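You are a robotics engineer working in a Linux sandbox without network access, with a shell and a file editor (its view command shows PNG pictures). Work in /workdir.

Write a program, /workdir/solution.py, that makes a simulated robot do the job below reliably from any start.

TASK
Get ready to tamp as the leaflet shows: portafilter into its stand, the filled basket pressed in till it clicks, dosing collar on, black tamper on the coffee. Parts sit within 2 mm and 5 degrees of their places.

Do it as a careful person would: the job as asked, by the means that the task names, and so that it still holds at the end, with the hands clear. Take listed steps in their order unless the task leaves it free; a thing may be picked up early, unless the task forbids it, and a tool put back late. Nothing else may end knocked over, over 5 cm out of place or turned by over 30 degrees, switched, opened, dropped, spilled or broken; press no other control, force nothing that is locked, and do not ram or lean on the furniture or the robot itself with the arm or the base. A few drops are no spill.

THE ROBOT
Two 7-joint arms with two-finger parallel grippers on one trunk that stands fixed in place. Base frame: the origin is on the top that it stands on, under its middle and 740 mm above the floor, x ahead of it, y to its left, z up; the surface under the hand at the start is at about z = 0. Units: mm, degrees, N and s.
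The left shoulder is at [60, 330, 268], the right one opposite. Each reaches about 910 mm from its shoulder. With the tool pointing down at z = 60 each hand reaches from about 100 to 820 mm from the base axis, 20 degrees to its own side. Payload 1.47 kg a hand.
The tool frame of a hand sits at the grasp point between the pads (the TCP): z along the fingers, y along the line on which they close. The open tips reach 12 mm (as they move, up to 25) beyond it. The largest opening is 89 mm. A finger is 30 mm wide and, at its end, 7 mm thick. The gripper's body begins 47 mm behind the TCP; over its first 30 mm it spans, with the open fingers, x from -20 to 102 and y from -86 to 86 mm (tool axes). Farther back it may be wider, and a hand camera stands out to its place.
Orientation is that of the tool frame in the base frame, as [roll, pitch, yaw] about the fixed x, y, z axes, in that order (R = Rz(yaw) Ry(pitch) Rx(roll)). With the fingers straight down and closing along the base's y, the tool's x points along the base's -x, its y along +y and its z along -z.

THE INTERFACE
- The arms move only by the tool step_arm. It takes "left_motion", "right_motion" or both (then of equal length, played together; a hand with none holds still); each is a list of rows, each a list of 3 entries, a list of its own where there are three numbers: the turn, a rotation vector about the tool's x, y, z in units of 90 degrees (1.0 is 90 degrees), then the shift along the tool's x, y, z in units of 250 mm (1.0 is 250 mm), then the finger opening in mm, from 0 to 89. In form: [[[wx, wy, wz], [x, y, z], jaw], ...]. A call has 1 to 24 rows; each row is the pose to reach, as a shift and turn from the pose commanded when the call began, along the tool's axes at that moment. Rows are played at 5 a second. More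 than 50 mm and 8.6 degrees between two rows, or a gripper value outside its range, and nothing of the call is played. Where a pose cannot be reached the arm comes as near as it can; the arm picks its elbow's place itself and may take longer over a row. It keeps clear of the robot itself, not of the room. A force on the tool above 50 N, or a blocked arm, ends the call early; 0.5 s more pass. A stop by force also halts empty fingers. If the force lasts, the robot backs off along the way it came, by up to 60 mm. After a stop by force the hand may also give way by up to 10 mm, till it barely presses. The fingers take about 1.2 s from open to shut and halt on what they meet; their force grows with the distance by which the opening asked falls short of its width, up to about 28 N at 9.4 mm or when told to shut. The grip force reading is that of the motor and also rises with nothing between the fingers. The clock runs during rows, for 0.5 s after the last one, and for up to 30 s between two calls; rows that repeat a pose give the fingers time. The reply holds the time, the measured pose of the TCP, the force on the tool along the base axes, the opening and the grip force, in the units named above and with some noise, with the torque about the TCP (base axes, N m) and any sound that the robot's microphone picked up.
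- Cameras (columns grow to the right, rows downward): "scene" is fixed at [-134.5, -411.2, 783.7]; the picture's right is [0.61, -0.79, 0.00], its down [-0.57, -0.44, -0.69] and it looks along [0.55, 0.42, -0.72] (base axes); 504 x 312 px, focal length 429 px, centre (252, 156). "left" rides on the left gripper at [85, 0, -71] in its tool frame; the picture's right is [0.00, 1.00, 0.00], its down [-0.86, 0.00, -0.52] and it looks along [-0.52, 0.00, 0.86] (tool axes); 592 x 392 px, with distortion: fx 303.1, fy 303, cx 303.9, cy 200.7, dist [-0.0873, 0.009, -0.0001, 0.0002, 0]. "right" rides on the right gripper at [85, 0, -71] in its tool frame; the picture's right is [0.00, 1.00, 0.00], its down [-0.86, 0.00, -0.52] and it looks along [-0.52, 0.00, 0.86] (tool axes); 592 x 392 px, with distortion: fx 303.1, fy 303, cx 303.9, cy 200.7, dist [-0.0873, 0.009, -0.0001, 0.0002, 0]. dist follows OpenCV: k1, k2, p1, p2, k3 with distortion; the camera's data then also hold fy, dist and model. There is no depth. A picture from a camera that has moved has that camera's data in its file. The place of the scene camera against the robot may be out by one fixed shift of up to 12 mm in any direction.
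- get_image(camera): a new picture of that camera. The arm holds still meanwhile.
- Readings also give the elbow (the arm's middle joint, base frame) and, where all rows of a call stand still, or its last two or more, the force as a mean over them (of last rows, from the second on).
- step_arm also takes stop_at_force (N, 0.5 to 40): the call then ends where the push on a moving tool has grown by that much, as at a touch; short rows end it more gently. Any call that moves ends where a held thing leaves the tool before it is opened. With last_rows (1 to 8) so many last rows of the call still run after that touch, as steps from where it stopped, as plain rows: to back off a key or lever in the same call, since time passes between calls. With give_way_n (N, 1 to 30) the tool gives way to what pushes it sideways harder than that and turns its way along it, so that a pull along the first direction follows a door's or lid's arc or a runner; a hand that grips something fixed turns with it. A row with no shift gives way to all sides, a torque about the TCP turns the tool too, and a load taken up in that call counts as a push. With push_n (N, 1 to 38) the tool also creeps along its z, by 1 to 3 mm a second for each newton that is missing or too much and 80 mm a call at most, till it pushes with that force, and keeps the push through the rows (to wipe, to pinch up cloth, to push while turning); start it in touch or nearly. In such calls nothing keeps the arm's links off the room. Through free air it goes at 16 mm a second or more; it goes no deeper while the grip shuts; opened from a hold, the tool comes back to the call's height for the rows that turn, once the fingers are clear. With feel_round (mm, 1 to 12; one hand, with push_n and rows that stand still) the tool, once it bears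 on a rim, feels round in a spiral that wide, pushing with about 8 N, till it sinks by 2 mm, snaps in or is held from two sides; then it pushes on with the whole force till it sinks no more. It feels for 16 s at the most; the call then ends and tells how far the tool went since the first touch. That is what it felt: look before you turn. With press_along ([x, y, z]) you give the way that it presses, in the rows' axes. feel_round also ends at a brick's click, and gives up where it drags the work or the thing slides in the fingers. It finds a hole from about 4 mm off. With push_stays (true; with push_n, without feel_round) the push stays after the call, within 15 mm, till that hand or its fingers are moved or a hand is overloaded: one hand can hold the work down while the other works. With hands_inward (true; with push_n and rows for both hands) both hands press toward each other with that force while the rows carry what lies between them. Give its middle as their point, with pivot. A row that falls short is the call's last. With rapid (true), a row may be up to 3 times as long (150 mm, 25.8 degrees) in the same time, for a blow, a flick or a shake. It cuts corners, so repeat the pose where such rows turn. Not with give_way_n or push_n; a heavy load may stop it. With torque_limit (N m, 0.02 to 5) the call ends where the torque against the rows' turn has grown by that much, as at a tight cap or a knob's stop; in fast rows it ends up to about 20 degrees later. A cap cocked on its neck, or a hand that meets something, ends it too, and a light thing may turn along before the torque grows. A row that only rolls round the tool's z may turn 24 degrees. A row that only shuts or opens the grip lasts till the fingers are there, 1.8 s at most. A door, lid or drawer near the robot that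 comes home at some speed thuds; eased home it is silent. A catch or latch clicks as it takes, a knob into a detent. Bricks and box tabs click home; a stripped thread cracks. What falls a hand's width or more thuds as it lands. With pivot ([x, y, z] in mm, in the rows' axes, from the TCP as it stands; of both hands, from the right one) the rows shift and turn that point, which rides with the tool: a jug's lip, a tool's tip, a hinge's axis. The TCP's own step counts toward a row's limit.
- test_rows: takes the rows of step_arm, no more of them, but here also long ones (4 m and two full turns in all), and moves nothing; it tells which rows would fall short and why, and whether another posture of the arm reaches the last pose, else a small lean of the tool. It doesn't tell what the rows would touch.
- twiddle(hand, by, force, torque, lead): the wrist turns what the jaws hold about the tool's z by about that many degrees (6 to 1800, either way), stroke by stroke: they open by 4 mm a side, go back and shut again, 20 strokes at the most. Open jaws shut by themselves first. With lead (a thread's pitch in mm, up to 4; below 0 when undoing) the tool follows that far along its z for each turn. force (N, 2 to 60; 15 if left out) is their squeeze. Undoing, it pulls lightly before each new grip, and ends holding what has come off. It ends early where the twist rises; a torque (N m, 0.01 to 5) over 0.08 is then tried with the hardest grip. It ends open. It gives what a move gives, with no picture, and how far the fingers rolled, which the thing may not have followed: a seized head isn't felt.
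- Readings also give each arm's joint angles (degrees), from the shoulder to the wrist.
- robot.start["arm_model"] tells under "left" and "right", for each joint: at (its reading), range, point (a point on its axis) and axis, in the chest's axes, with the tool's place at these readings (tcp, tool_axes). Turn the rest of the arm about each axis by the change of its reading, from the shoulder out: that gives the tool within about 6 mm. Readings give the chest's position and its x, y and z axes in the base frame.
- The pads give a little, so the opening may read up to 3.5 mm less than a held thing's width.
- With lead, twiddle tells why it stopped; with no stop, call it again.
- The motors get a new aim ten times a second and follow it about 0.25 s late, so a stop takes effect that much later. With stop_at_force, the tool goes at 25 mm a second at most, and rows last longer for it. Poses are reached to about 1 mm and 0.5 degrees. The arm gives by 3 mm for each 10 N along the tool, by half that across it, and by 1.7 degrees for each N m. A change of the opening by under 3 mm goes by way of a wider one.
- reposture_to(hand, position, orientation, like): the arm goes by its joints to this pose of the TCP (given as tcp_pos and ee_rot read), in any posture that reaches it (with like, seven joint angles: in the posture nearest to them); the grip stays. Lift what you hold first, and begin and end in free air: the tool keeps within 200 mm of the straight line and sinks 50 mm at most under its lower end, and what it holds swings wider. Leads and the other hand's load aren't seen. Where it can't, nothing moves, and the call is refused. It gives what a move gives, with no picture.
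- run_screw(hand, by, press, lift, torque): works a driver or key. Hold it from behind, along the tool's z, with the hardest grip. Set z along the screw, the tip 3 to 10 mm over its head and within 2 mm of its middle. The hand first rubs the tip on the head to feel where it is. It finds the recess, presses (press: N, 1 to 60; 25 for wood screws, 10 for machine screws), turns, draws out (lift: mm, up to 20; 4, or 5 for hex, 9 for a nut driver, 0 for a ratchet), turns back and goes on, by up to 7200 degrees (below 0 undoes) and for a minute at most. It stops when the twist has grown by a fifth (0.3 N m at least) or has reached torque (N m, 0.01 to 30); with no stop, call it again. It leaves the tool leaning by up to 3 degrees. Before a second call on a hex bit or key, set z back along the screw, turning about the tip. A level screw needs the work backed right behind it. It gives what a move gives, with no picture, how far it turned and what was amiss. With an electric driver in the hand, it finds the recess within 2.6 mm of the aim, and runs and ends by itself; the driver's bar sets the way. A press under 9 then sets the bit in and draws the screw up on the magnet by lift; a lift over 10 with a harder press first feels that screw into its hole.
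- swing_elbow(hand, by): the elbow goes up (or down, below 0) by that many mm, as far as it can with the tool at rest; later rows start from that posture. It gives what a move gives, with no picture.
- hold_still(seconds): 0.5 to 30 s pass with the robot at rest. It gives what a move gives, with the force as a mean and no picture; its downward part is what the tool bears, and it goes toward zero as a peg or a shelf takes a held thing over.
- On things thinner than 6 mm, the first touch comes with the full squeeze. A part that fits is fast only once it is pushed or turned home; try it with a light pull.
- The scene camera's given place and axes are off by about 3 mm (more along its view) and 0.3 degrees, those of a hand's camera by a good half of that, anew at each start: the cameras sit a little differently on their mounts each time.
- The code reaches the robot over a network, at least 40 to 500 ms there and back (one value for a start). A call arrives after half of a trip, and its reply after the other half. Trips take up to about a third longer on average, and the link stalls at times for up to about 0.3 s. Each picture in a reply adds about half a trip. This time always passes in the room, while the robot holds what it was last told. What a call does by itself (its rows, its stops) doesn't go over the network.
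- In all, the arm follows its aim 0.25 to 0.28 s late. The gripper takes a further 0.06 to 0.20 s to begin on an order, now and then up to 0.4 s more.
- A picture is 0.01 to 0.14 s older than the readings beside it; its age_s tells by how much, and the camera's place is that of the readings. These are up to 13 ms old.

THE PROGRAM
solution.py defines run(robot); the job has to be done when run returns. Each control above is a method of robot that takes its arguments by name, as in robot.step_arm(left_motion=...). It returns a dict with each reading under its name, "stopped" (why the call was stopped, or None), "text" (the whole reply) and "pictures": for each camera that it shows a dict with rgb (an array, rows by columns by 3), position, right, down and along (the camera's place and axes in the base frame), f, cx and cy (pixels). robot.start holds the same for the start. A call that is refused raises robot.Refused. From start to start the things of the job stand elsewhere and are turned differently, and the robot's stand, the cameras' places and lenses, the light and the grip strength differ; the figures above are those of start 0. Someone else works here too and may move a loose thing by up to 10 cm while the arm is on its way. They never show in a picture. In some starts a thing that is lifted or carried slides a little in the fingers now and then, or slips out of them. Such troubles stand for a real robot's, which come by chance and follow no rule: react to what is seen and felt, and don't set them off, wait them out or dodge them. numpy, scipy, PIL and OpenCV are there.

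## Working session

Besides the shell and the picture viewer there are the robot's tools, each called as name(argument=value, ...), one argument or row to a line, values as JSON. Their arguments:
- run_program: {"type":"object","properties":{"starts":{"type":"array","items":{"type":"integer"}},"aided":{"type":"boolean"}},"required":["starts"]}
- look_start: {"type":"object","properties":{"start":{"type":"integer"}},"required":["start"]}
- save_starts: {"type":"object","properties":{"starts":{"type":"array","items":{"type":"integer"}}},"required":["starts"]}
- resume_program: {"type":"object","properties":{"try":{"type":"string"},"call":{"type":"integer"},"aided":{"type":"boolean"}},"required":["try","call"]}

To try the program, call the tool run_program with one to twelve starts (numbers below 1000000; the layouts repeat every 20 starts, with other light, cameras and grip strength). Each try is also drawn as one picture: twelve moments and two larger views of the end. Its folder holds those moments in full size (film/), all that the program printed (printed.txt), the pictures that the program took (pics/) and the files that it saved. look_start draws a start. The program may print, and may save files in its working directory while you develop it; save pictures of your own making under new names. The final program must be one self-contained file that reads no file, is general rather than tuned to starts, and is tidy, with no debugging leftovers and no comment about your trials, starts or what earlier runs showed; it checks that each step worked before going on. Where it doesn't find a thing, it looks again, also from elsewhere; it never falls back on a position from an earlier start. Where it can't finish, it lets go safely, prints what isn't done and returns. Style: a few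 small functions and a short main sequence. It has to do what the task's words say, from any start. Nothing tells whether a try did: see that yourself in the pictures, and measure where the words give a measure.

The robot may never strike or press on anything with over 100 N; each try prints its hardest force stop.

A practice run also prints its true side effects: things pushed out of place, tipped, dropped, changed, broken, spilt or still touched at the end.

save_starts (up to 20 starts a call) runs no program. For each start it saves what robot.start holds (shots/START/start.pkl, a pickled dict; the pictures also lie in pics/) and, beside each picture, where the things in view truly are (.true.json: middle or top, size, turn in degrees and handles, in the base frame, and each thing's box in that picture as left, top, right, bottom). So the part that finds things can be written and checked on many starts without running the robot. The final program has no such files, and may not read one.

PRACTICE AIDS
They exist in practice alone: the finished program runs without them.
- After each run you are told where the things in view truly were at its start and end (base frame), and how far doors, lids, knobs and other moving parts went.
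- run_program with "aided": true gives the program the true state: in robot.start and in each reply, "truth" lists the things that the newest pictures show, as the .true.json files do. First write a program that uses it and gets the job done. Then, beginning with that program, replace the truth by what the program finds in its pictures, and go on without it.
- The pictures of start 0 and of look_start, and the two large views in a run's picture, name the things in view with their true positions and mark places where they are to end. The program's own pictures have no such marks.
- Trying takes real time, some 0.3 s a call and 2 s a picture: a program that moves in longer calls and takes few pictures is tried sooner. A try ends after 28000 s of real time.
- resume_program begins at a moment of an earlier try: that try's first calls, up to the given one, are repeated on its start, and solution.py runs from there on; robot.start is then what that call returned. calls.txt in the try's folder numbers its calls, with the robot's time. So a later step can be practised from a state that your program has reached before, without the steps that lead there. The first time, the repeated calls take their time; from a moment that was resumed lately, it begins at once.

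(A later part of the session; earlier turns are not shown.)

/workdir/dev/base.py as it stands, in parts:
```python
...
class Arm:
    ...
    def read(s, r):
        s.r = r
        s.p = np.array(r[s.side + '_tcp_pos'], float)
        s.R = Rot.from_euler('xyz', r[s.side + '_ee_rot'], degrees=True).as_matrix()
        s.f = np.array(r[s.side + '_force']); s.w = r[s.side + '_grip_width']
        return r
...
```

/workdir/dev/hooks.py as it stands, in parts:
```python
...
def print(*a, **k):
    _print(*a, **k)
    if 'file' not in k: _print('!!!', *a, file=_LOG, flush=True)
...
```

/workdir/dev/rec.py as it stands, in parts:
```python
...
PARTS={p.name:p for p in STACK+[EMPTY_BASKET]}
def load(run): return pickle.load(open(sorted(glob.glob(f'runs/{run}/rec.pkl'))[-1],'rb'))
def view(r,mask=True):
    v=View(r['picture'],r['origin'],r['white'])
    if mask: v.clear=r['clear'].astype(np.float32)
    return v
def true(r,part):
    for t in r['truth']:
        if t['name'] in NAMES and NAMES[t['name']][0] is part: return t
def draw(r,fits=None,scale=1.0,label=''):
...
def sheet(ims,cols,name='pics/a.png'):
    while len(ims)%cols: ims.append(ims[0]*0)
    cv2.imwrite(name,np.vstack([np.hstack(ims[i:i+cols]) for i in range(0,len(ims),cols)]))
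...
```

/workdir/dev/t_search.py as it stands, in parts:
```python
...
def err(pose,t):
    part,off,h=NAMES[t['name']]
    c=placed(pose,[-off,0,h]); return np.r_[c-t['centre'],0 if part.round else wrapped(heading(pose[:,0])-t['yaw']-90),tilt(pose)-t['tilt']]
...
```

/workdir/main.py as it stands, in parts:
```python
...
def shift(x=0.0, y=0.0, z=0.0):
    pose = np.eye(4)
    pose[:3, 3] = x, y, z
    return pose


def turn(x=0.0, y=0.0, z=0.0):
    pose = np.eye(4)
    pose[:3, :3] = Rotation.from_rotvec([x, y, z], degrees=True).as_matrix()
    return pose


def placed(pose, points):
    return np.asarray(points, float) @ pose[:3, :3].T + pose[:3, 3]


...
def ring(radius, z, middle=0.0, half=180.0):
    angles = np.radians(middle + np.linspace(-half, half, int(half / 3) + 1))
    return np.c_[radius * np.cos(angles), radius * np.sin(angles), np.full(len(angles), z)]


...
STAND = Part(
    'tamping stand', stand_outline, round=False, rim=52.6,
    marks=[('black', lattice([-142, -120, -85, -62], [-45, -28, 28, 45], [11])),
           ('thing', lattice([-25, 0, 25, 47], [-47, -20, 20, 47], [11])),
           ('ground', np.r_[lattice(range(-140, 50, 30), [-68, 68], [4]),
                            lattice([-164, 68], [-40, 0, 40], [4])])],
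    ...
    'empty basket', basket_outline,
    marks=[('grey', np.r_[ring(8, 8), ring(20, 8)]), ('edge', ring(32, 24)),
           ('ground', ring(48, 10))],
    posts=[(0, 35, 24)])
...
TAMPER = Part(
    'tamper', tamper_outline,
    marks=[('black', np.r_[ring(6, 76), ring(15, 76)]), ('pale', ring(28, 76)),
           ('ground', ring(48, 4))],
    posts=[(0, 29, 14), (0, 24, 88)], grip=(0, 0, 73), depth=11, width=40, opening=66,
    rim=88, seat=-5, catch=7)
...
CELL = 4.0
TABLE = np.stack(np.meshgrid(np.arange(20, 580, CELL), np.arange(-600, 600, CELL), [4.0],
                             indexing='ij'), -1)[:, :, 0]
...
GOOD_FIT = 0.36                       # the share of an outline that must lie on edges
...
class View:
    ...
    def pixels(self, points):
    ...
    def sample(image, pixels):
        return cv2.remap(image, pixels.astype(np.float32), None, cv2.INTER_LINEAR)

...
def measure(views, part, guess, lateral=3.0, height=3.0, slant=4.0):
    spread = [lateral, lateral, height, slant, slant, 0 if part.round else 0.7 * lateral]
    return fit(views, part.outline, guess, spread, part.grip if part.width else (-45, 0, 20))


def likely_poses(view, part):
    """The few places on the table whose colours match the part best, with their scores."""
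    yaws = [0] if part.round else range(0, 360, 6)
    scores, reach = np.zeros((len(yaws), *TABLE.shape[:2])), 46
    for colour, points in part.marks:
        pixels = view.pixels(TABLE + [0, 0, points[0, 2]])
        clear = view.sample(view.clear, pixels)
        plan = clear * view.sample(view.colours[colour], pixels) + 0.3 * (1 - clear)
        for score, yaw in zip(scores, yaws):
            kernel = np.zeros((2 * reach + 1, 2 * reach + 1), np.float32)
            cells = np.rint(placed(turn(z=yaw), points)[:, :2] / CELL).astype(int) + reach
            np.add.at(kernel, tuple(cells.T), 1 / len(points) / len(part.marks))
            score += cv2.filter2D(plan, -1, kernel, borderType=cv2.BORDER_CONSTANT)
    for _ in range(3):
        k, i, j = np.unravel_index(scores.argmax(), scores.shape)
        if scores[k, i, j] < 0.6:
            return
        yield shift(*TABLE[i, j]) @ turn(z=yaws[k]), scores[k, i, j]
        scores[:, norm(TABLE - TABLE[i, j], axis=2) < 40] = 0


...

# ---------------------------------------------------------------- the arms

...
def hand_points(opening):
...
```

```bash
cd /workdir; cat > dev/t_col.py <<'EOF'
import sys; sys.path.insert(0,'dev')
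from rec import *
from collections import defaultdict
def key(v,part,pose):
    out=[]
    for colour,points in part.marks:
        px=v.pixels(placed(pose,points))[None]
        c=v.sample(v.clear,px)
        out.append((c*v.sample(v.colours[colour],px)).sum()/(c.sum()+1e-6) if c.mean()>.2 else np.nan)
    return out
S=defaultdict(list)
for run in sorted(glob.glob('runs/014_*')):
    R=pickle.load(open(run+'/rec.pkl','rb'))
    for i,r in enumerate(R):
        if r['fits']:
            v=view(r)
            for f in r['fits']:
                part=PARTS[f['part']]; t=true(r,part)
                if f['sup']<.3: continue
                good=t is not None and norm(err(f['pose'],t)[:3])<10
                S[(part.name,f['who'],good)].append([f['sup'],key(v,part,f['pose'])[0]])
        elif r['who']=='survey' and i<26:
            v=view(r)
            for part in PARTS.values():
                t=true(r,part)
                for g,cs in likely_poses(v,part):
                    p,sup=measure([v],part,shift(z=-4)@g,4,1,0) if part is STAND else measure([v],part,g,4,3,6 if part.round else 2)
                    if sup<.3: continue
                    good=t is not None and norm(err(p,t)[:3])<15
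                    S[(part.name,'search',good)].append([sup,key(v,part,p)[0]])
                    if not good and sup>.36 and key(v,part,p)[0]>.5: print('  FP',run,i,part.name,p[:3,3],round(sup,2),round(cs,2),np.round(np.array(key(v,part,p))*100))
for k in sorted(S):
    a=np.array(S[k]); print(k,len(a),'sup',np.round(100*np.percentile(a[:,0],[0,10,50,100])),'key',np.round(100*np.nanpercentile(a[:,1],[0,10,50,90,100])))
EOF
time python3 dev/t_col.py
```

```text
  FP runs/014_start10 0 empty basket [ 398.2 -117.     1.9] 0.39 0.73 [94. 63. 30.]
  FP runs/014_start10 1 portafilter [ 423.8 -209.2    6.1] 0.39 0.74 [53. 56. 95.]
  FP runs/014_start10 10 portafilter [ 395.  -115.     7.8] 0.5 0.75 [100.  24.  82.]
  FP runs/014_start10 11 portafilter [ 423.8 -208.7    6.4] 0.4 0.75 [67. 60. 95.]
  FP runs/014_start10 11 portafilter [397.9 -74.3   6. ] 0.38 0.72 [99. 28. 99.]
  FP runs/014_start10 11 empty basket [403.3 -75.1  15.7] 0.45 0.68 [86. 94. 41.]
  FP runs/014_start10 23 portafilter [ 397.4 -124.4    2.1] 0.53 0.77 [100.  24. 100.]
  FP runs/014_start10 23 filled basket [ 398.5 -128.5    4.2] 0.5 0.78 [100.  59.]
  FP runs/014_start10 24 portafilter [399.4 -68.4  -0.2] 0.39 0.76 [ 99.  29. 100.]
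  FP runs/014_start10 24 filled basket [396.4 -66.5   3.2] 0.61 0.94 [99. 72.]
  FP runs/014_start11 1 portafilter [ 277.2 -140.2    2.9] 0.37 0.75 [ 52.  62. 100.]
  FP runs/014_start11 11 portafilter [ 278.5 -140.7    4.2] 0.36 0.77 [ 55.  63. 100.]
  FP runs/014_start11 23 filled basket [380.4 -17.2   3.2] 0.53 0.81 [100.  69.]
  FP runs/014_start11 24 filled basket [381.2  41.    3.8] 0.53 0.97 [99. 84.]
  FP runs/014_start12 0 empty basket [312.7  -9.5   1.8] 0.39 0.66 [98. 62. 37.]
  FP runs/014_start12 1 empty basket [308.7  39.9  -8.7] 0.48 0.71 [100.  73.  30.]
  FP runs/014_start12 10 empty basket [322.3 -10.9   4.7] 0.42 0.71 [83. 74. 40.]
  FP runs/014_start12 11 empty basket [326.6  38.5  10.6] 0.37 0.72 [87. 97. 39.]
  FP runs/014_start12 16 empty basket [323.8   9.2   7.6] 0.47 0.64 [83. 93.  7.]
  FP runs/014_start12 17 empty basket [328.1  27.4   9.1] 0.42 0.73 [99. 95. 23.]
  FP runs/014_start13 11 empty basket [377.8  21.8   8.2] 0.45 0.68 [79. 84. 33.]
  FP runs/014_start13 21 portafilter [365.8 -20.3   3.4] 0.4 0.73 [ 99.  31. 100.]
  FP runs/014_start13 21 filled basket [368.3 -21.2   3.5] 0.43 0.9 [100.  97.]
  FP runs/014_start13 22 filled basket [368.8  30.1   5.5] 0.49 0.99 [99. 88.]
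  FP runs/014_start14 21 filled basket [261.9 -24.3   3.8] 0.59 0.95 [100.  67.]
  FP runs/014_start14 22 filled basket [266.9  33.8   1.6] 0.48 1.0 [99. 91.]
  FP runs/014_start2 1 portafilter [231.7 -90.3   2.4] 0.36 0.71 [ 75.  29. 100.]
  FP runs/014_start2 11 portafilter [232.4 -88.1   2.3] 0.38 0.79 [ 84.  39. 100.]
  FP runs/014_start2 21 tamping stand [364.8  71.7  -0.3] 0.45 0.84 [96. 92. 91.]
  FP runs/014_start2 21 portafilter [352.   48.8   1.5] 0.43 0.71 [ 81.  30. 100.]
  FP runs/014_start2 21 filled basket [349.   44.7   4. ] 0.63 0.95 [99. 75.]
  FP runs/014_start2 22 portafilter [232.  -89.2   2.8] 0.4 0.79 [ 87.  41. 100.]
  FP runs/014_start2 22 portafilter [353.4 106.5  -1.6] 0.5 0.72 [ 96.   0. 100.]
  FP runs/014_start2 22 filled basket [350.  105.2   2.4] 0.45 0.98 [94. 78.]
  FP runs/014_start4 0 empty basket [313.5 -26.7 -10.6] 0.37 0.68 [97. 55. 15.]
  FP runs/014_start4 11 empty basket [316.8  31.8   6.4] 0.41 0.75 [91. 99. 38.]
  FP runs/014_start4 23 filled basket [316.6 -28.6   4.2] 0.49 0.91 [100.  84.]
  FP runs/014_start4 24 portafilter [313.   32.4  -1.7] 0.5 0.73 [ 93.   7. 100.]
  FP runs/014_start4 24 filled basket [309.2  33.8   1.4] 0.53 0.99 [99. 89.]
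  FP runs/014_start6 10 empty basket [377.5  96.5  -3.8] 0.4 0.69 [99. 92. 35.]
  FP runs/014_start6 24 filled basket [387.   94.4   4.8] 0.7 0.78 [100.  69.]
  FP runs/014_start6 25 filled basket [388.  152.4   4.2] 0.5 0.98 [92. 92.]
  FP runs/014_start8 11 portafilter [ 343.4 -101.6    3.2] 0.38 0.74 [ 85.  39. 100.]
  FP runs/014_start9 10 empty basket [319.2 -10.1   6.3] 0.38 0.71 [81. 91. 42.]
  FP runs/014_start9 11 portafilter [ 367.6 -130.     3.5] 0.36 0.73 [56. 55. 99.]
  FP runs/014_start9 11 portafilter [ 232.1 -142.4    2.1] 0.4 0.73 [ 52.  56. 100.]
  FP runs/014_start9 22 portafilter [397.8  80.3   4.3] 0.38 0.68 [100.  59.  58.]
  FP runs/014_start9 22 filled basket [321.9  -5.    3.7] 0.53 0.97 [100.  77.]
  FP runs/014_start9 23 portafilter [319.   53.3   5.2] 0.38 0.74 [ 85.  23. 100.]
  FP runs/014_start9 23 filled basket [314.8  56.9   3.2] 0.51 0.98 [99. 78.]
('dosing collar', 'aim', np.True_) 11 sup [60. 61. 65. 74.] key [100. 100. 100. 100. 100.]
('dosing collar', 'check_hold', np.True_) 50 sup [55. 57. 66. 83.] key [ 92.  94.  99. 100. 100.]
('dosing collar', 'hover_over', np.True_) 10 sup [55. 59. 65. 75.] key [100. 100. 100. 100. 100.]
('dosing collar', 'inspect', np.True_) 10 sup [60. 62. 69. 75.] key [ 98.  99. 100. 100. 100.]
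('dosing collar', 'pick', np.True_) 20 sup [58. 59. 67. 73.] key [ 92.  95. 100. 100. 100.]
('dosing collar', 'search', np.True_) 45 sup [48. 52. 57. 63.] key [ 98.  99. 100. 100. 100.]
('empty basket', 'search', np.False_) 28 sup [30. 34. 44. 74.] key [  1.  12.  82.  98. 100.]
('empty basket', 'search', np.True_) 26 sup [64. 70. 77. 86.] key [  5.  13.  50. 100. 100.]
('filled basket', 'aim', np.True_) 10 sup [53. 57. 65. 74.] key [87. 92. 98. 99. 99.]
('filled basket', 'check_hold', np.True_) 68 sup [49. 55. 63. 75.] key [42. 58. 81. 91. 93.]
('filled basket', 'hover_over', np.True_) 15 sup [67. 69. 73. 89.] key [ 94.  97.  98. 100. 100.]
('filled basket', 'inspect', np.True_) 20 sup [56. 59. 67. 71.] key [78. 85. 95. 97. 99.]
('filled basket', 'pick', np.True_) 22 sup [59. 63. 67. 82.] key [68. 71. 92. 98. 98.]
('filled basket', 'search', np.False_) 16 sup [43. 47. 52. 70.] key [ 92.  96.  99. 100. 100.]
('filled basket', 'search', np.True_) 26 sup [38. 55. 71. 91.] key [ 85.  91.  99. 100. 100.]
('portafilter', 'aim', np.True_) 10 sup [43. 45. 49. 54.] key [ 92.  96. 100. 100. 100.]
('portafilter', 'check_hold', np.True_) 50 sup [40. 47. 53. 60.] key [ 99. 100. 100. 100. 100.]
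('portafilter', 'hover_over', np.True_) 10 sup [54. 56. 63. 68.] key [100. 100. 100. 100. 100.]
('portafilter', 'inspect', np.True_) 10 sup [50. 51. 54. 60.] key [100. 100. 100. 100. 100.]
('portafilter', 'pick', np.True_) 20 sup [45. 49. 57. 66.] key [100. 100. 100. 100. 100.]
('portafilter', 'search', np.False_) 51 sup [30. 30. 36. 53.] key [ 40.  48.  81. 100. 100.]
('portafilter', 'search', np.True_) 14 sup [39. 41. 54. 65.] key [ 81.  99. 100. 100. 100.]
('tamper', 'check_hold', np.True_) 79 sup [39. 46. 62. 68.] key [ 96.  97. 100. 100. 100.]
('tamper', 'hover_over', np.False_) 10 sup [34. 38. 48. 53.] key [ 0.  0. 21. 82. 83.]
('tamper', 'hover_over', np.True_) 17 sup [54. 56. 64. 71.] key [ 92.  93.  98. 100. 100.]
('tamper', 'inspect', np.True_) 10 sup [39. 42. 46. 50.] key [100. 100. 100. 100. 100.]
('tamper', 'pick', np.False_) 1 sup [30. 30. 30. 30.] key [53. 53. 53. 53. 53.]
('tamper', 'pick', np.True_) 24 sup [52. 55. 60. 67.] key [ 85.  90. 100. 100. 100.]
('tamper', 'search', np.False_) 37 sup [30. 31. 40. 82.] key [ 0.  9. 27. 58. 79.]
('tamper', 'search', np.True_) 25 sup [31. 38. 64. 70.] key [ 87.  92.  96. 100. 100.]
('tamping stand', 'aim', np.True_) 10 sup [39. 54. 61. 73.] key [70. 76. 89. 91. 91.]
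('tamping stand', 'search', np.False_) 3 sup [42. 42. 45. 45.] key [18. 22. 39. 84. 96.]
('tamping stand', 'search', np.True_) 104 sup [30. 36. 46. 68.] key [ 45.  57.  86. 100. 100.]
real	1m29.704s
user	2m22.775s
sys	0m0.403s
```

```bash
cd /workdir; python3 - <<'EOF'
import sys; sys.path.insert(0,'dev')
from rec import *
R=load('014_start12')
for t in R[11]['truth']+R[13]['truth']: print(t['name'],t['centre'],t.get('foot_top_z'))
R=load('014_start2')
for t in R[21]['truth']: print(t['name'],t['centre'],t['yaw'])
EOF
grep -E "STOP|stopped" runs/014_*/log.txt | grep -E " pick " | cut -c1-200; grep -n -E "SEARCH.*stand" runs/014_start2/log.txt | cut -c1-150
python3 dev/rec.py 2 1 014_start12:12,13,14 014_start2:21
```

```text
tamping stand [371.0, 2.0, 28.0] [0.0, 56.0]
bottomless portafilter [389.0, 0.0, 53.0] [40.0, 66.0]
dosing collar [132.0, -172.0, 14.0] [0.0, 28.0]
black tamper [347.0, -320.0, 49.0] [-2.0, 99.0]
filled coffee basket [234.0, -280.0, 20.0] [8.0, 32.0]
green t-shirt [252.0, 633.0, 44.0] None
empty filter basket [289.0, -142.0, 20.0] [8.0, 32.0]
tamping fittings board [348.0, -195.0, 4.0] [0.0, 8.0]
tamping parts board [350.0, 226.0, 4.0] [0.0, 8.0]
tamping stand [371.0, 2.0, 28.0] [0.0, 56.0]
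bottomless portafilter [389.0, 0.0, 53.0] [40.0, 66.0]
dosing collar [132.0, -172.0, 14.0] [0.0, 28.0]
black tamper [347.0, -320.0, 49.0] [-2.0, 99.0]
filled coffee basket [234.0, -280.0, 20.0] [8.0, 32.0]
tamping fittings board [348.0, -195.0, 4.0] [0.0, 8.0]
empty filter basket [289.0, -142.0, 20.0] [8.0, 32.0]
green t-shirt [252.0, 633.0, 44.0] None
tamping parts board [350.0, 226.0, 4.0] [0.0, 8.0]
tamping stand [302.0, 57.0, 28.0] -77.0
bottomless portafilter [286.0, 53.0, 53.0] -76.0
dosing collar [331.0, -114.0, 22.0] 3.0
black tamper [283.0, -280.0, 44.0] -132.0
filled coffee basket [349.0, 69.0, 56.0] 111.0
tamping parts board [294.0, 273.0, 4.0] -84.0
tamping leaflet [550.0, 51.0, 133.0] -90.0
10:   SEARCH [0, 1] tamping stand (array([346.4,  68.9,  -0.1]), 'ERR', array([-2.1,  1.1, -0.1,  0.1,  0. ]))
48:   SEARCH [10, 11] tamping stand (array([354. ,  69.4,  -0.2]), 'ERR', array([ 5.5,  1.8, -0.2, -0.2,  0. ]))
90:   SEARCH [21, 22] tamping stand (array([348. ,  68.3,   0.2]), 'ERR', array([-0.6,  0.9,  0.2, -0.4,  0. ]))
126:   SEARCH [31, 32] tamping stand (array([346.4,  67.9,  -0.3]), 'ERR', array([-2.2,  0.5, -0.3, -0.5,  0. ]))
```

View /workdir/pics/a.png

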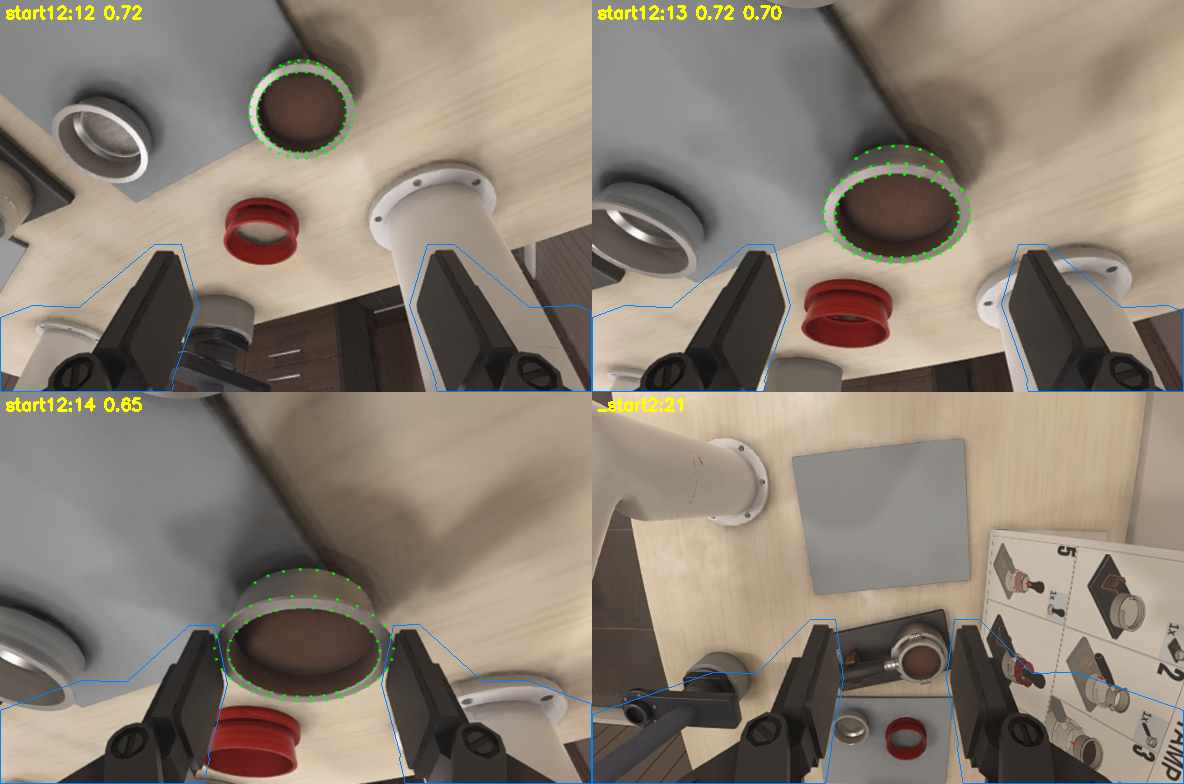

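```bash
cd /workdir; grep -n -E "SEARCH" runs/014_start12/log.txt | cut -c1-150 | head -24; python3 - <<'EOF'
import sys; sys.path.insert(0,'dev')
from rec import *
R=load('014_start12')
for i in (10,11,12,13,14,15,16,17):
    print(i,R[i]['who'],[(t['centre'],t['tilt']) for t in R[i]['truth'] if 'tamper' in t['name']])
T=R[14]['pose']; print(T)
P=placed(T,hand_points(89)); t=np.array([347,-320])
d=norm(P[:,:2]-t,axis=1); print(np.c_[P,d][d<60])
EOF
python3 dev/rec.py 2 1 014_start12:10,11
```

```text
9:   SEARCH [0, 1] empty basket (array([308.7,  39.9,  -8.7]), 'ERR', array([ 21.5, 178.9, -17.2,   0. ,  17.2]))
10:   SEARCH [0, 1] tamping stand (array([324.2,  10.9,  -0. ]), 'ERR', array([ 0.3,  1.6, -0. , -0.9,  0. ]))
11:   SEARCH [0, 1] portafilter (array([340.5, 239.2,   4.1]), 'ERR', array([ 3.2, -2.5, -4.4,  0.8,  0.5]))
12:   SEARCH [0, 1] filled basket (array([ 232.4, -279.4,    4. ]), 'ERR', array([-1.6,  0.6, -4. ,  0. ,  0.4]))
13:   SEARCH [0, 1] dosing collar (array([ 133.2, -172.8,    3.7]), 'ERR', array([ 1.1, -0.7,  3.7,  0. ,  0.3]))
14:   SEARCH [0, 1] tamper (array([ 362. , -325.4,    4.6]), 'ERR', array([ 7. , -5.7, -1.2,  0. , -1.5]))
47:   SEARCH [10, 11] empty basket (array([ 289.1, -141. ,    5.9]), 'ERR', array([-0.2,  1. , -2.1,  0. ,  1.7]))
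48:   SEARCH [10, 11] tamping stand (array([324.5,  11.4,  -0. ]), 'ERR', array([ 0.7,  2. , -0. , -1. ,  0. ]))
49:   SEARCH [10, 11] filled basket (array([ 231.8, -279.1,    3.6]), 'ERR', array([-1.8,  0.8, -4.4,  0. ,  1.7]))
50:   SEARCH [10, 11] dosing collar (array([ 133. , -172.9,    3.6]), 'ERR', array([ 1. , -0.9,  3.6,  0. ,  0.3]))
51:   SEARCH [10, 11] tamper (array([ 289.7, -149.4,   16. ]), 'ERR', array([-49.4, 153.5,   6.8,   0. ,  13.3]))
74:   SEARCH [16, 17] empty basket (array([ 289.2, -140.2,    3.8]), 'ERR', array([ 0.2,  1.5, -4.2,  0. ,  1.5]))
75:   SEARCH [16, 17] tamping stand (array([323.4,  10.1,   0. ]), 'ERR', array([-0.3,  1.7,  0. ,  0.2,  0. ]))
76:   SEARCH [16, 17] filled basket (array([209.3, -41.6,   3.3]), 'ERR', array([1. , 1.1, 3.3, 0. , 2. ]))
77:   SEARCH [16, 17] dosing collar (array([ 132.7, -171.9,    2.3]), 'ERR', array([ 0.6, -0. ,  2.3,  0. ,  0.5]))
78:   SEARCH [16, 17] tamper (array([ 292. , -138.8,    4.4]), 'ERR', array([-60.3, 186.8,  -1.3,   0. ,  -1.9]))
117:   SEARCH [27, 28] empty basket (array([ 287.5, -142.7,    2.7]), 'ERR', array([-1.2, -1.5, -5.3,  0. ,  4.4]))
118:   SEARCH [27, 28] tamping stand (array([324.7,  11.6,   0. ]), 'ERR', array([ 0.9,  2.6,  0. , -0.4,  0. ]))
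119:   SEARCH [27, 28] dosing collar (array([ 133.4, -172.6,    3.8]), 'ERR', array([ 1.4, -0.7,  3.8,  0. ,  0.4]))
120:   SEARCH [27, 28] tamper (array([ 290.6, -148. ,   14.7]), 'ERR', array([-48.7, 154.6,   5.4,   0. ,  13.6]))
153:   SEARCH [37, 38] empty basket (array([ 287.7, -143.3,    2. ]), 'ERR', array([-0.8, -2.2, -6. ,  0. ,  4.7]))
154:   SEARCH [37, 38] tamping stand (array([323.3,  10.7,   0.3]), 'ERR', array([-0.5,  1.7,  0.3, -0.4,  0. ]))
155:   SEARCH [37, 38] tamper (array([ 361.2, -325.7,    3.1]), 'ERR', array([ 6.3, -5.8, -2.6,  0. , -1.6]))
10 survey [([347.0, -320.0, 49.0], 12)]
11 survey [([347.0, -320.0, 49.0], 12)]
12 hover_over [([347.0, -320.0, 49.0], 12)]
13 pick [([347.0, -320.0, 49.0], 12)]
14 check_hold [([347.0, -320.0, 49.0], 12)]
15 check_hold [([347.0, -320.0, 49.0], 12)]
16 survey [([347.0, -320.0, 49.0], 12)]
17 survey [([347.0, -320.0, 49.0], 12)]
[[   0.8   -0.5   -0.2  236.7]
 [  -0.5   -0.9    0.1 -281.3]
 [  -0.2   -0.    -1.    49.4]
 [   0.     0.     0.     1. ]]
[[ 296.5 -288.8  116.3   59.4]
 [ 328.5 -279.2   80.8   44.8]
 [ 333.9 -282.6  110.1   39.6]
 [ 316.5 -300.    80.6   36.5]
 [ 321.9 -303.4  109.9   30.1]
 [ 304.5 -320.7   80.4   42.5]
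 [ 309.9 -324.2  109.7   37.4]
 [ 292.5 -341.5   80.2   58.6]
 [ 297.9 -344.9  109.5   55.1]
 [ 355.6 -294.8   74.    26.7]
 [ 361.  -298.2  103.3   25.9]
 [ 343.6 -315.5   73.8    5.6]
 [ 349.  -319.   103.1    2.2]
 [ 331.6 -336.3   73.6   22.5]
 [ 337.  -339.7  102.9   22.1]
 [ 319.6 -357.1   73.4   46.1]
 [ 325.  -360.5  102.7   46.1]]
```

View /workdir/pics/a.png

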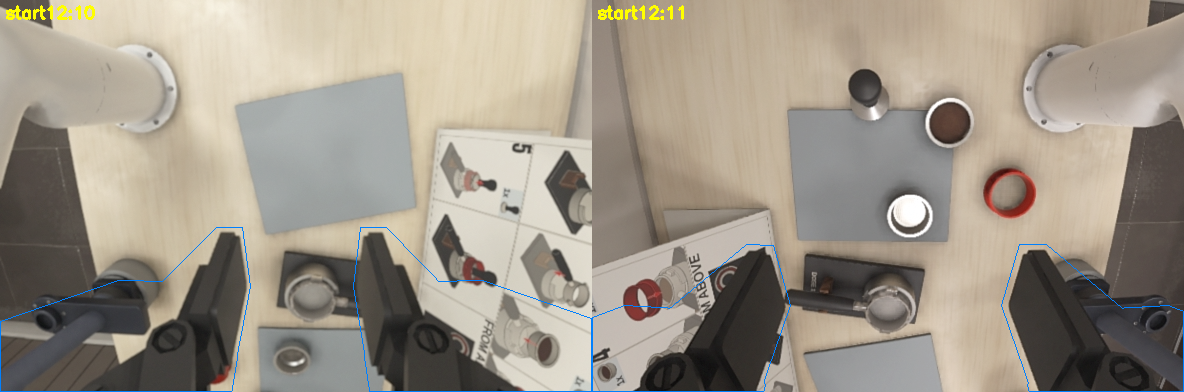

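```bash
cd /workdir; cp main.py dev/main_v1.py; python3 - <<'EOF'
s=open('main.py').read()
a=s.index('def likely_poses'); b=s.index('# ---------------------------------------------------------------- the arms')
s=s[:a]+'''def colour_shares(view, part, pose):
    """For each of the part's marks, the share of its points in view that have its colour."""
    shares = []
    for colour, points in part.marks:
        pixels = view.pixels(placed(pose, points))[None]
        clear = view.sample(view.clear, pixels)
        shares.append((clear * view.sample(view.colours[colour], pixels)).sum() / (clear.sum() + 0.1))
    return shares


def likely_poses(view, part):
    """The few places on the table whose colours match the part best."""
    yaws = [0] if part.round else range(0, 360, 6)
    scores, reach = np.zeros((len(yaws), *TABLE.shape[:2])), 46
    for colour, points in part.marks:
        pixels = view.pixels(TABLE + [0, 0, points[0, 2]])
        clear = view.sample(view.clear, pixels)
        plan = clear * view.sample(view.colours[colour], pixels) + 0.3 * (1 - clear)
        for score, yaw in zip(scores, yaws):
            kernel = np.zeros((2 * reach + 1, 2 * reach + 1), np.float32)
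            cells = np.rint(placed(turn(z=yaw), points)[:, :2] / CELL).astype(int) + reach
            np.add.at(kernel, tuple(cells.T), 1 / len(points) / len(part.marks))
            score += cv2.filter2D(plan, -1, kernel, borderType=cv2.BORDER_CONSTANT)
    for _ in range(3):
        k, i, j = np.unravel_index(scores.argmax(), scores.shape)
        if scores[k, i, j] < 0.6:
            return
        yield shift(*TABLE[i, j]) @ turn(z=yaws[k])
        scores[:, norm(TABLE - TABLE[i, j], axis=2) < 40] = 0


def recognise(view, part, guess):
    """The part's pose near a rough guess, and a score: 0 if outline or main colour is wrong."""
    if part is STAND:
        pose, support = measure([view], part, shift(z=-guess[2, 3]) @ guess, 4, 1, 0)
    else:
        pose, _ = measure([view], part, guess, 4, 3, 8 if part.round else 2)
        pose, support = measure([view], part, pose, 3, 2, 5 if part.round else 2)
    shares = colour_shares(view, part, pose)
    return pose, (support + np.mean(shares)) * (support > GOOD_FIT and shares[0] > 0.6)


def search(views, parts):
    """The poses of those parts that show; each place goes to the part that matches it best."""
    found = {}
    matches = [(part, *recognise(view, part, guess))
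               for view, part in product(views, parts) for guess in likely_poses(view, part)]
    for part, pose, score in sorted(matches, key=lambda match: -match[2]):
        if score and all(norm((pose - other)[:2, 3]) > 52 for other in found.values()):
            found.setdefault(part, pose)
    return found


'''+s[b:]
s=s.replace("""marks=[('grey', np.r_[ring(8, 8), ring(20, 8)]), ('edge', ring(32, 24)),
           ('ground', ring(48, 10))],""","""marks=[('pale', ring(8, 8)), ('thing', ring(20, 8)), ('edge', ring(32, 24)),
           ('ground', ring(48, 10))],""")
open('main.py','w').write(s)
EOF
cat > dev/t_s2.py <<'EOF'
import os; os.environ['OMP_NUM_THREADS']=os.environ['OPENBLAS_NUM_THREADS']='1'
import sys; sys.path.insert(0,'dev')
from rec import *
import main
from multiprocessing import Pool
cv2.setNumThreads(1)
def job(run):
    R=pickle.load(open(run+'/rec.pkl','rb')); out=[]; S=[]
    for i,r in enumerate(R[:-1]):
        if r['who']=='survey' and R[i+1]['who']=='survey' and r['side']=='left' and R[i+1]['side']=='right':
            rr=R[i:i+2]; T={p:next((t for t in (true(r,p) for r in rr) if t),None) for p in PARTS.values()}
            parts=[p for p in PARTS.values() if p is STAND or T[p] is None or T[p]['foot_top_z'][0]<30]
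            M=[]; r0=main.recognise
            def rec(v,p,g):
                o=r0(v,p,g); M.append((p,*o)); return o
            main.recognise=rec; f=search([view(r) for r in rr],parts); main.recognise=r0
            for p,pose,sc in M:
                if sc and T[p] and p in f: S.append((p.name,bool(norm(err(pose,T[p])[:3])<20),pose is f[p],sc))
            for p in parts:
                if T[p] is None: 
                    if p in f: out.append(f'{run} {i} {p.name} found but no truth {f[p][:3,3]}')
                    continue
                if p not in f: out.append(f"{run} {i} {p.name} MISSED {T[p]['centre']} {T[p]['tilt']}")
                elif norm(err(f[p],T[p])[:3])>8: out.append(f"{run} {i} {p.name} ERR {err(f[p],T[p])} {T[p]['centre']} {T[p]['tilt']}")
    return out,S
if __name__=='__main__':
    runs=[r for a in sys.argv[1:] for r in sorted(glob.glob('runs/'+a)) if os.path.exists(r+'/rec.pkl')]
    S=[]
    with Pool(os.cpu_count()) as P:
        for out,s in P.imap(job,runs):
            S+=s
            for l in out: print(l)
    for k in sorted({s[:3] for s in S}):
        a=[s[3] for s in S if s[:3]==k]; print(k,len(a),np.round(100*np.percentile(a,[0,10,50,90,100])))
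EOF
nproc; time python3 dev/t_s2.py '014_*' '011_*'
```

```text
2
runs/014_start10 0 tamper MISSED [396.0, -448.0, 44.0] 0
runs/014_start10 10 tamper MISSED [396.0, -448.0, 44.0] 0
runs/014_start10 23 tamper ERR [127.7 268.5   6.1   0.   26.5] [396.0, -448.0, 44.0] 0
runs/014_start10 33 tamper MISSED [396.0, -448.0, 44.0] 0
runs/014_start10 38 tamper MISSED [396.0, -448.0, 44.0] 0
runs/014_start10 47 empty basket ERR [ 0.1  2.7 -8.3  0.   4.9] [279.0, -243.0, 20.0] 0
runs/014_start12 0 empty basket MISSED [289.0, -142.0, 20.0] 0
runs/014_start12 10 tamper MISSED [347.0, -320.0, 49.0] 12
runs/014_start12 16 tamper MISSED [347.0, -320.0, 49.0] 12
runs/014_start12 27 tamper ERR [ 0.5 -8.1 -3.3  0.  -7.6] [347.0, -320.0, 49.0] 12
runs/014_start12 37 tamper ERR [-0.1 -8.1 -2.3  0.  -8.1] [347.0, -320.0, 49.0] 12
runs/014_start13 0 empty basket MISSED [292.0, -146.0, 20.0] 0
runs/014_start14 37 tamper MISSED [394.0, -310.0, 49.0] 14
runs/014_start2 21 tamping stand ERR [-12.9  -1.4   0.1  -0.5   0. ] [302.0, 57.0, 28.0] 0
runs/014_start4 0 tamper ERR [ 1.4 -8.2 -0.7  0.  -9.1] [292.0, -313.0, 49.0] 13
runs/014_start4 10 tamper MISSED [292.0, -313.0, 49.0] 13
runs/014_start4 23 tamper MISSED [292.0, -313.0, 49.0] 13
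runs/014_start4 33 tamper MISSED [292.0, -313.0, 49.0] 13
runs/014_start4 38 tamper MISSED [279.0, -366.0, 44.0] 0
runs/014_start4 44 tamping stand MISSED [265.0, 8.0, 28.0] 0
runs/014_start4 46 tamping stand MISSED [265.0, 8.0, 28.0] 0
runs/014_start6 10 empty basket ERR [ 0.1  4.4 -7.1  0.   3.7] [280.0, -39.0, 20.0] 0
runs/014_start6 44 empty basket ERR [-1.8  5.3 -8.   0.   4.1] [280.0, -39.0, 20.0] 0
runs/011_start16 41 empty basket ERR [-2.9  3.3 -6.9  0.   5. ] [230.0, -188.0, 20.0] 0
runs/011_start16 43 tamping stand MISSED [310.0, -34.0, 28.0] 0
runs/011_start16 49 tamping stand MISSED [310.0, -34.0, 28.0] 0
runs/011_start2 17 empty basket MISSED [230.0, -88.0, 20.0] 0
runs/011_start2 19 tamping stand MISSED [302.0, 57.0, 28.0] 0
runs/011_start2 19 dosing collar MISSED [331.0, -114.0, 22.0] 0
runs/011_start2 21 tamper MISSED [283.0, -280.0, 44.0] 0
runs/011_start2 21 empty basket found but no truth [229.3 -77.6  12.3]
runs/011_start2 23 tamping stand ERR [ 8.   2.3  0.  -0.4  0. ] [302.0, 57.0, 28.0] 0
runs/011_start2 23 empty basket MISSED [230.0, -88.0, 20.0] 0
runs/011_start2 25 tamping stand MISSED [302.0, 57.0, 28.0] 0
runs/011_start2 25 dosing collar MISSED [331.0, -114.0, 22.0] 0
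runs/011_start2 27 tamping stand MISSED [302.0, 57.0, 28.0] 0
runs/011_start2 27 tamper MISSED [283.0, -280.0, 44.0] 0
runs/011_start2 27 empty basket found but no truth [232.6 -96.2  11.4]
runs/011_start2 29 dosing collar MISSED [331.0, -114.0, 22.0] 0
runs/011_start2 29 empty basket MISSED [230.0, -88.0, 20.0] 0
runs/011_start2 31 empty basket MISSED [230.0, -88.0, 20.0] 0
runs/011_start2 33 tamping stand MISSED [302.0, 57.0, 28.0] 0
runs/011_start2 33 tamper MISSED [283.0, -280.0, 44.0] 0
runs/011_start2 33 empty basket found but no truth [233.  -96.1  11.9]
runs/011_start2 35 dosing collar MISSED [331.0, -114.0, 22.0] 0
runs/011_start2 35 empty basket MISSED [230.0, -88.0, 20.0] 0
runs/011_start2 37 empty basket MISSED [230.0, -88.0, 20.0] 0
runs/011_start2 39 tamping stand MISSED [302.0, 57.0, 28.0] 0
runs/011_start2 39 dosing collar MISSED [331.0, -114.0, 22.0] 0
runs/011_start2 41 tamping stand ERR [16.8  4.6  0.3 -0.5  0. ] [302.0, 57.0, 28.0] 0
runs/011_start2 41 empty basket MISSED [230.0, -88.0, 20.0] 0
runs/011_start2 43 empty basket MISSED [230.0, -88.0, 20.0] 0
runs/011_start2 45 tamping stand MISSED [302.0, 57.0, 28.0] 0
runs/011_start2 45 dosing collar MISSED [331.0, -114.0, 22.0] 0
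runs/011_start2 47 tamping stand MISSED [302.0, 57.0, 28.0] 0
runs/011_start2 47 tamper MISSED [283.0, -280.0, 44.0] 0
runs/011_start2 47 empty basket found but no truth [235.8 -97.9  14.4]
runs/011_start4 0 tamper MISSED [292.0, -313.0, 49.0] 13
runs/011_start4 13 tamping stand MISSED [265.0, 8.0, 28.0] 0
runs/011_start4 15 tamper ERR [ 2.6 -7.9 -2.6  0.  -8.9] [292.0, -313.0, 49.0] 13
runs/011_start4 19 tamping stand MISSED [265.0, 8.0, 28.0] 0
runs/011_start4 21 tamper MISSED [292.0, -313.0, 49.0] 13
runs/011_start4 25 tamping stand MISSED [265.0, 8.0, 28.0] 0
runs/011_start4 27 tamper ERR [-4.7 -6.4 -1.4  0.  -3.3] [292.0, -313.0, 49.0] 13
runs/011_start4 31 empty basket ERR [-1.3  5.2 -7.   0.   2.9] [230.0, -138.0, 20.0] 0
runs/011_start4 33 tamper MISSED [292.0, -313.0, 49.0] 13
runs/011_start5 0 empty basket MISSED [280.0, -138.0, 20.0] 0
runs/011_start5 9 empty basket MISSED [280.0, -138.0, 20.0] 0
runs/011_start5 13 tamper MISSED [399.0, -352.0, 44.0] 0
runs/011_start5 23 empty basket ERR [  2.6 -14.4  -2.5   0.   18.2] [280.0, -138.0, 20.0] 0
runs/011_start5 32 empty basket ERR [  4.6 -14.1  -0.9   0.    4.2] [280.0, -138.0, 20.0] 0
runs/011_start5 43 tamping stand MISSED [323.0, 3.0, 28.0] 0
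runs/011_start5 45 tamping stand MISSED [323.0, 3.0, 28.0] 0
runs/011_start5 45 empty basket ERR [ 1.2  4.  -7.1  0.   3.5] [280.0, -138.0, 20.0] 0
runs/011_start5 47 empty basket MISSED [280.0, -138.0, 20.0] 0
runs/011_start5 49 tamping stand MISSED [323.0, 3.0, 28.0] 0
runs/011_start7 24 tamper MISSED [341.0, -304.0, 52.0] 0
runs/011_start8 17 empty basket MISSED [226.0, -98.0, 20.0] 0
runs/011_start8 19 tamping stand MISSED [275.0, 36.0, 28.0] 0
runs/011_start8 19 dosing collar MISSED [341.0, -105.0, 22.0] 0
runs/011_start8 19 tamper MISSED [404.0, -238.0, 52.0] 0
runs/011_start8 21 tamping stand MISSED [275.0, 36.0, 28.0] 0
runs/011_start8 21 tamper MISSED [404.0, -238.0, 52.0] 0
runs/011_start8 21 empty basket found but no truth [ 229.7 -109.3   10.7]
runs/011_start8 23 empty basket MISSED [226.0, -98.0, 20.0] 0
runs/011_start8 25 tamping stand MISSED [275.0, 36.0, 28.0] 0
runs/011_start8 25 dosing collar MISSED [341.0, -105.0, 22.0] 0
runs/011_start8 25 tamper MISSED [404.0, -238.0, 52.0] 0
runs/011_start8 27 tamping stand MISSED [275.0, 36.0, 28.0] 0
runs/011_start8 27 tamper MISSED [404.0, -238.0, 52.0] 0
runs/011_start8 27 empty basket found but no truth [ 234.9 -121.7    9.3]
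runs/011_start8 29 empty basket MISSED [226.0, -98.0, 20.0] 0
runs/011_start8 31 empty basket MISSED [226.0, -98.0, 20.0] 0
runs/011_start8 33 tamping stand MISSED [275.0, 36.0, 28.0] 0
runs/011_start8 33 tamper MISSED [404.0, -238.0, 52.0] 0
runs/011_start8 33 empty basket found but no truth [ 229.2 -104.    10.9]
runs/011_start8 35 dosing collar MISSED [341.0, -105.0, 22.0] 0
runs/011_start8 35 empty basket MISSED [226.0, -98.0, 20.0] 0
runs/011_start8 37 empty basket MISSED [226.0, -98.0, 20.0] 0
runs/011_start8 39 tamping stand MISSED [275.0, 36.0, 28.0] 0
runs/011_start8 39 dosing collar MISSED [341.0, -105.0, 22.0] 0
runs/011_start8 39 tamper MISSED [404.0, -238.0, 52.0] 0
runs/011_start8 41 empty basket MISSED [226.0, -98.0, 20.0] 0
runs/011_start8 43 empty basket MISSED [226.0, -98.0, 20.0] 0
runs/011_start8 45 tamping stand MISSED [275.0, 36.0, 28.0] 0
runs/011_start8 45 dosing collar MISSED [341.0, -105.0, 22.0] 0
runs/011_start8 45 tamper MISSED [404.0, -238.0, 52.0] 0
runs/011_start8 47 tamping stand MISSED [275.0, 36.0, 28.0] 0
runs/011_start8 47 tamper MISSED [404.0, -238.0, 52.0] 0
runs/011_start8 47 empty basket found but no truth [226.9 -89.9  10.9]
('dosing collar', True, False) 33 [113. 116. 124. 138. 151.]
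('dosing collar', True, True) 88 [120. 131. 145. 154. 160.]
('empty basket', False, False) 87 [104. 112. 123. 133. 153.]
('empty basket', True, False) 5 [121. 122. 123. 127. 127.]
('empty basket', True, True) 108 [118. 148. 165. 178. 187.]
('filled basket', True, False) 9 [119. 123. 135. 144. 145.]
('filled basket', True, True) 51 [146. 154. 166. 178. 185.]
('portafilter', False, False) 4 [104. 104. 109. 116. 117.]
('portafilter', True, False) 5 [120. 121. 127. 134. 137.]
('portafilter', True, True) 18 [129. 137. 150. 158. 160.]
('tamper', False, False) 2 [108. 109. 110. 112. 112.]
('tamper', False, True) 1 [103. 103. 103. 103. 103.]
('tamper', True, True) 96 [123. 136. 156. 163. 170.]
('tamping stand', False, False) 1 [122. 122. 122. 122. 122.]
('tamping stand', True, False) 167 [113. 122. 132. 143. 161.]
('tamping stand', True, True) 112 [130. 135. 146. 160. 165.]
real	3m0.370s
user	5m28.442s
sys	0m0.426s
```

```bash
cd /workdir; cat > dev/t_tilt.py <<'EOF'
import sys; sys.path.insert(0,'dev')
from rec import *
ims=[]
for run,i in [('014_start12',1),('014_start12',11),('014_start4',1),('014_start4',11),('014_start14',38),('014_start10',24)]:
    r=load(run)[i]; v=view(r); t=true(r,TAMPER)
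    gs=list(likely_poses(v,TAMPER))
    for g in gs:
        if t and norm(g[:2,3]-t['centre'][:2])>40: continue
        out=[]
        for tl in [turn()]+[turn(z=a)@turn(x=12)@turn(z=-a) for a in range(0,360,60)]:
            g2=g@shift(z=73)@tl@shift(z=-73)
            p,s=measure([v],TAMPER,g2,3,3,5); out.append((s,p))
        print(run,i,g[:3,3],t and t['centre'],[round(s,2) for s,p in out])
        s,p=max(out,key=lambda o:o[0]); print('   ',t and err(p,t),np.round(100*np.array(colour_shares(v,TAMPER,p))))
        im=draw(r,[dict(part='tamper',pose=p,sup=s)]); u=v.pixels(placed(p,[0,0,40])).astype(int)
        im=cv2.copyMakeBorder(im,60,60,60,60,0)[u[1]:u[1]+120,u[0]:u[0]+120]
        ims.append(cv2.resize(im,None,fx=3,fy=3,interpolation=cv2.INTER_CUBIC))
sheet(ims,4)
EOF
time python3 dev/t_tilt.py
```

```text
014_start12 1 [ 348. -324.    4.] [347.0, -320.0, 49.0] [np.float64(0.36), np.float64(0.76), np.float64(0.74), np.float64(0.37), np.float64(0.29), np.float64(0.4), np.float64(0.76)]
    [ 1.   1.4 -0.4  0.  -0.6] [ 99. 100.  91.]
014_start12 11 [ 348. -324.    4.] [347.0, -320.0, 49.0] [np.float64(0.34), np.float64(0.76), np.float64(0.67), np.float64(0.36), np.float64(0.33), np.float64(0.38), np.float64(0.64)]
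    [ 0.7  1.2 -0.4  0.  -0.7] [100.  98.  90.]
014_start4 1 [ 292. -320.    4.] [292.0, -313.0, 49.0] [np.float64(0.41), np.float64(0.67), np.float64(0.68), np.float64(0.32), np.float64(0.49), np.float64(0.37), np.float64(0.65)]
    [ 0.2 -0.  -1.3  0.  -1.3] [ 87. 100.  83.]
014_start4 11 [ 292. -320.    4.] [292.0, -313.0, 49.0] [np.float64(0.39), np.float64(0.66), np.float64(0.62), np.float64(0.29), np.float64(0.23), np.float64(0.36), np.float64(0.64)]
    [ 0.6 -0.3 -2.5  0.  -1.1] [ 97. 100.  83.]
real	0m2.710s
user	0m3.587s
sys	0m0.409s
```

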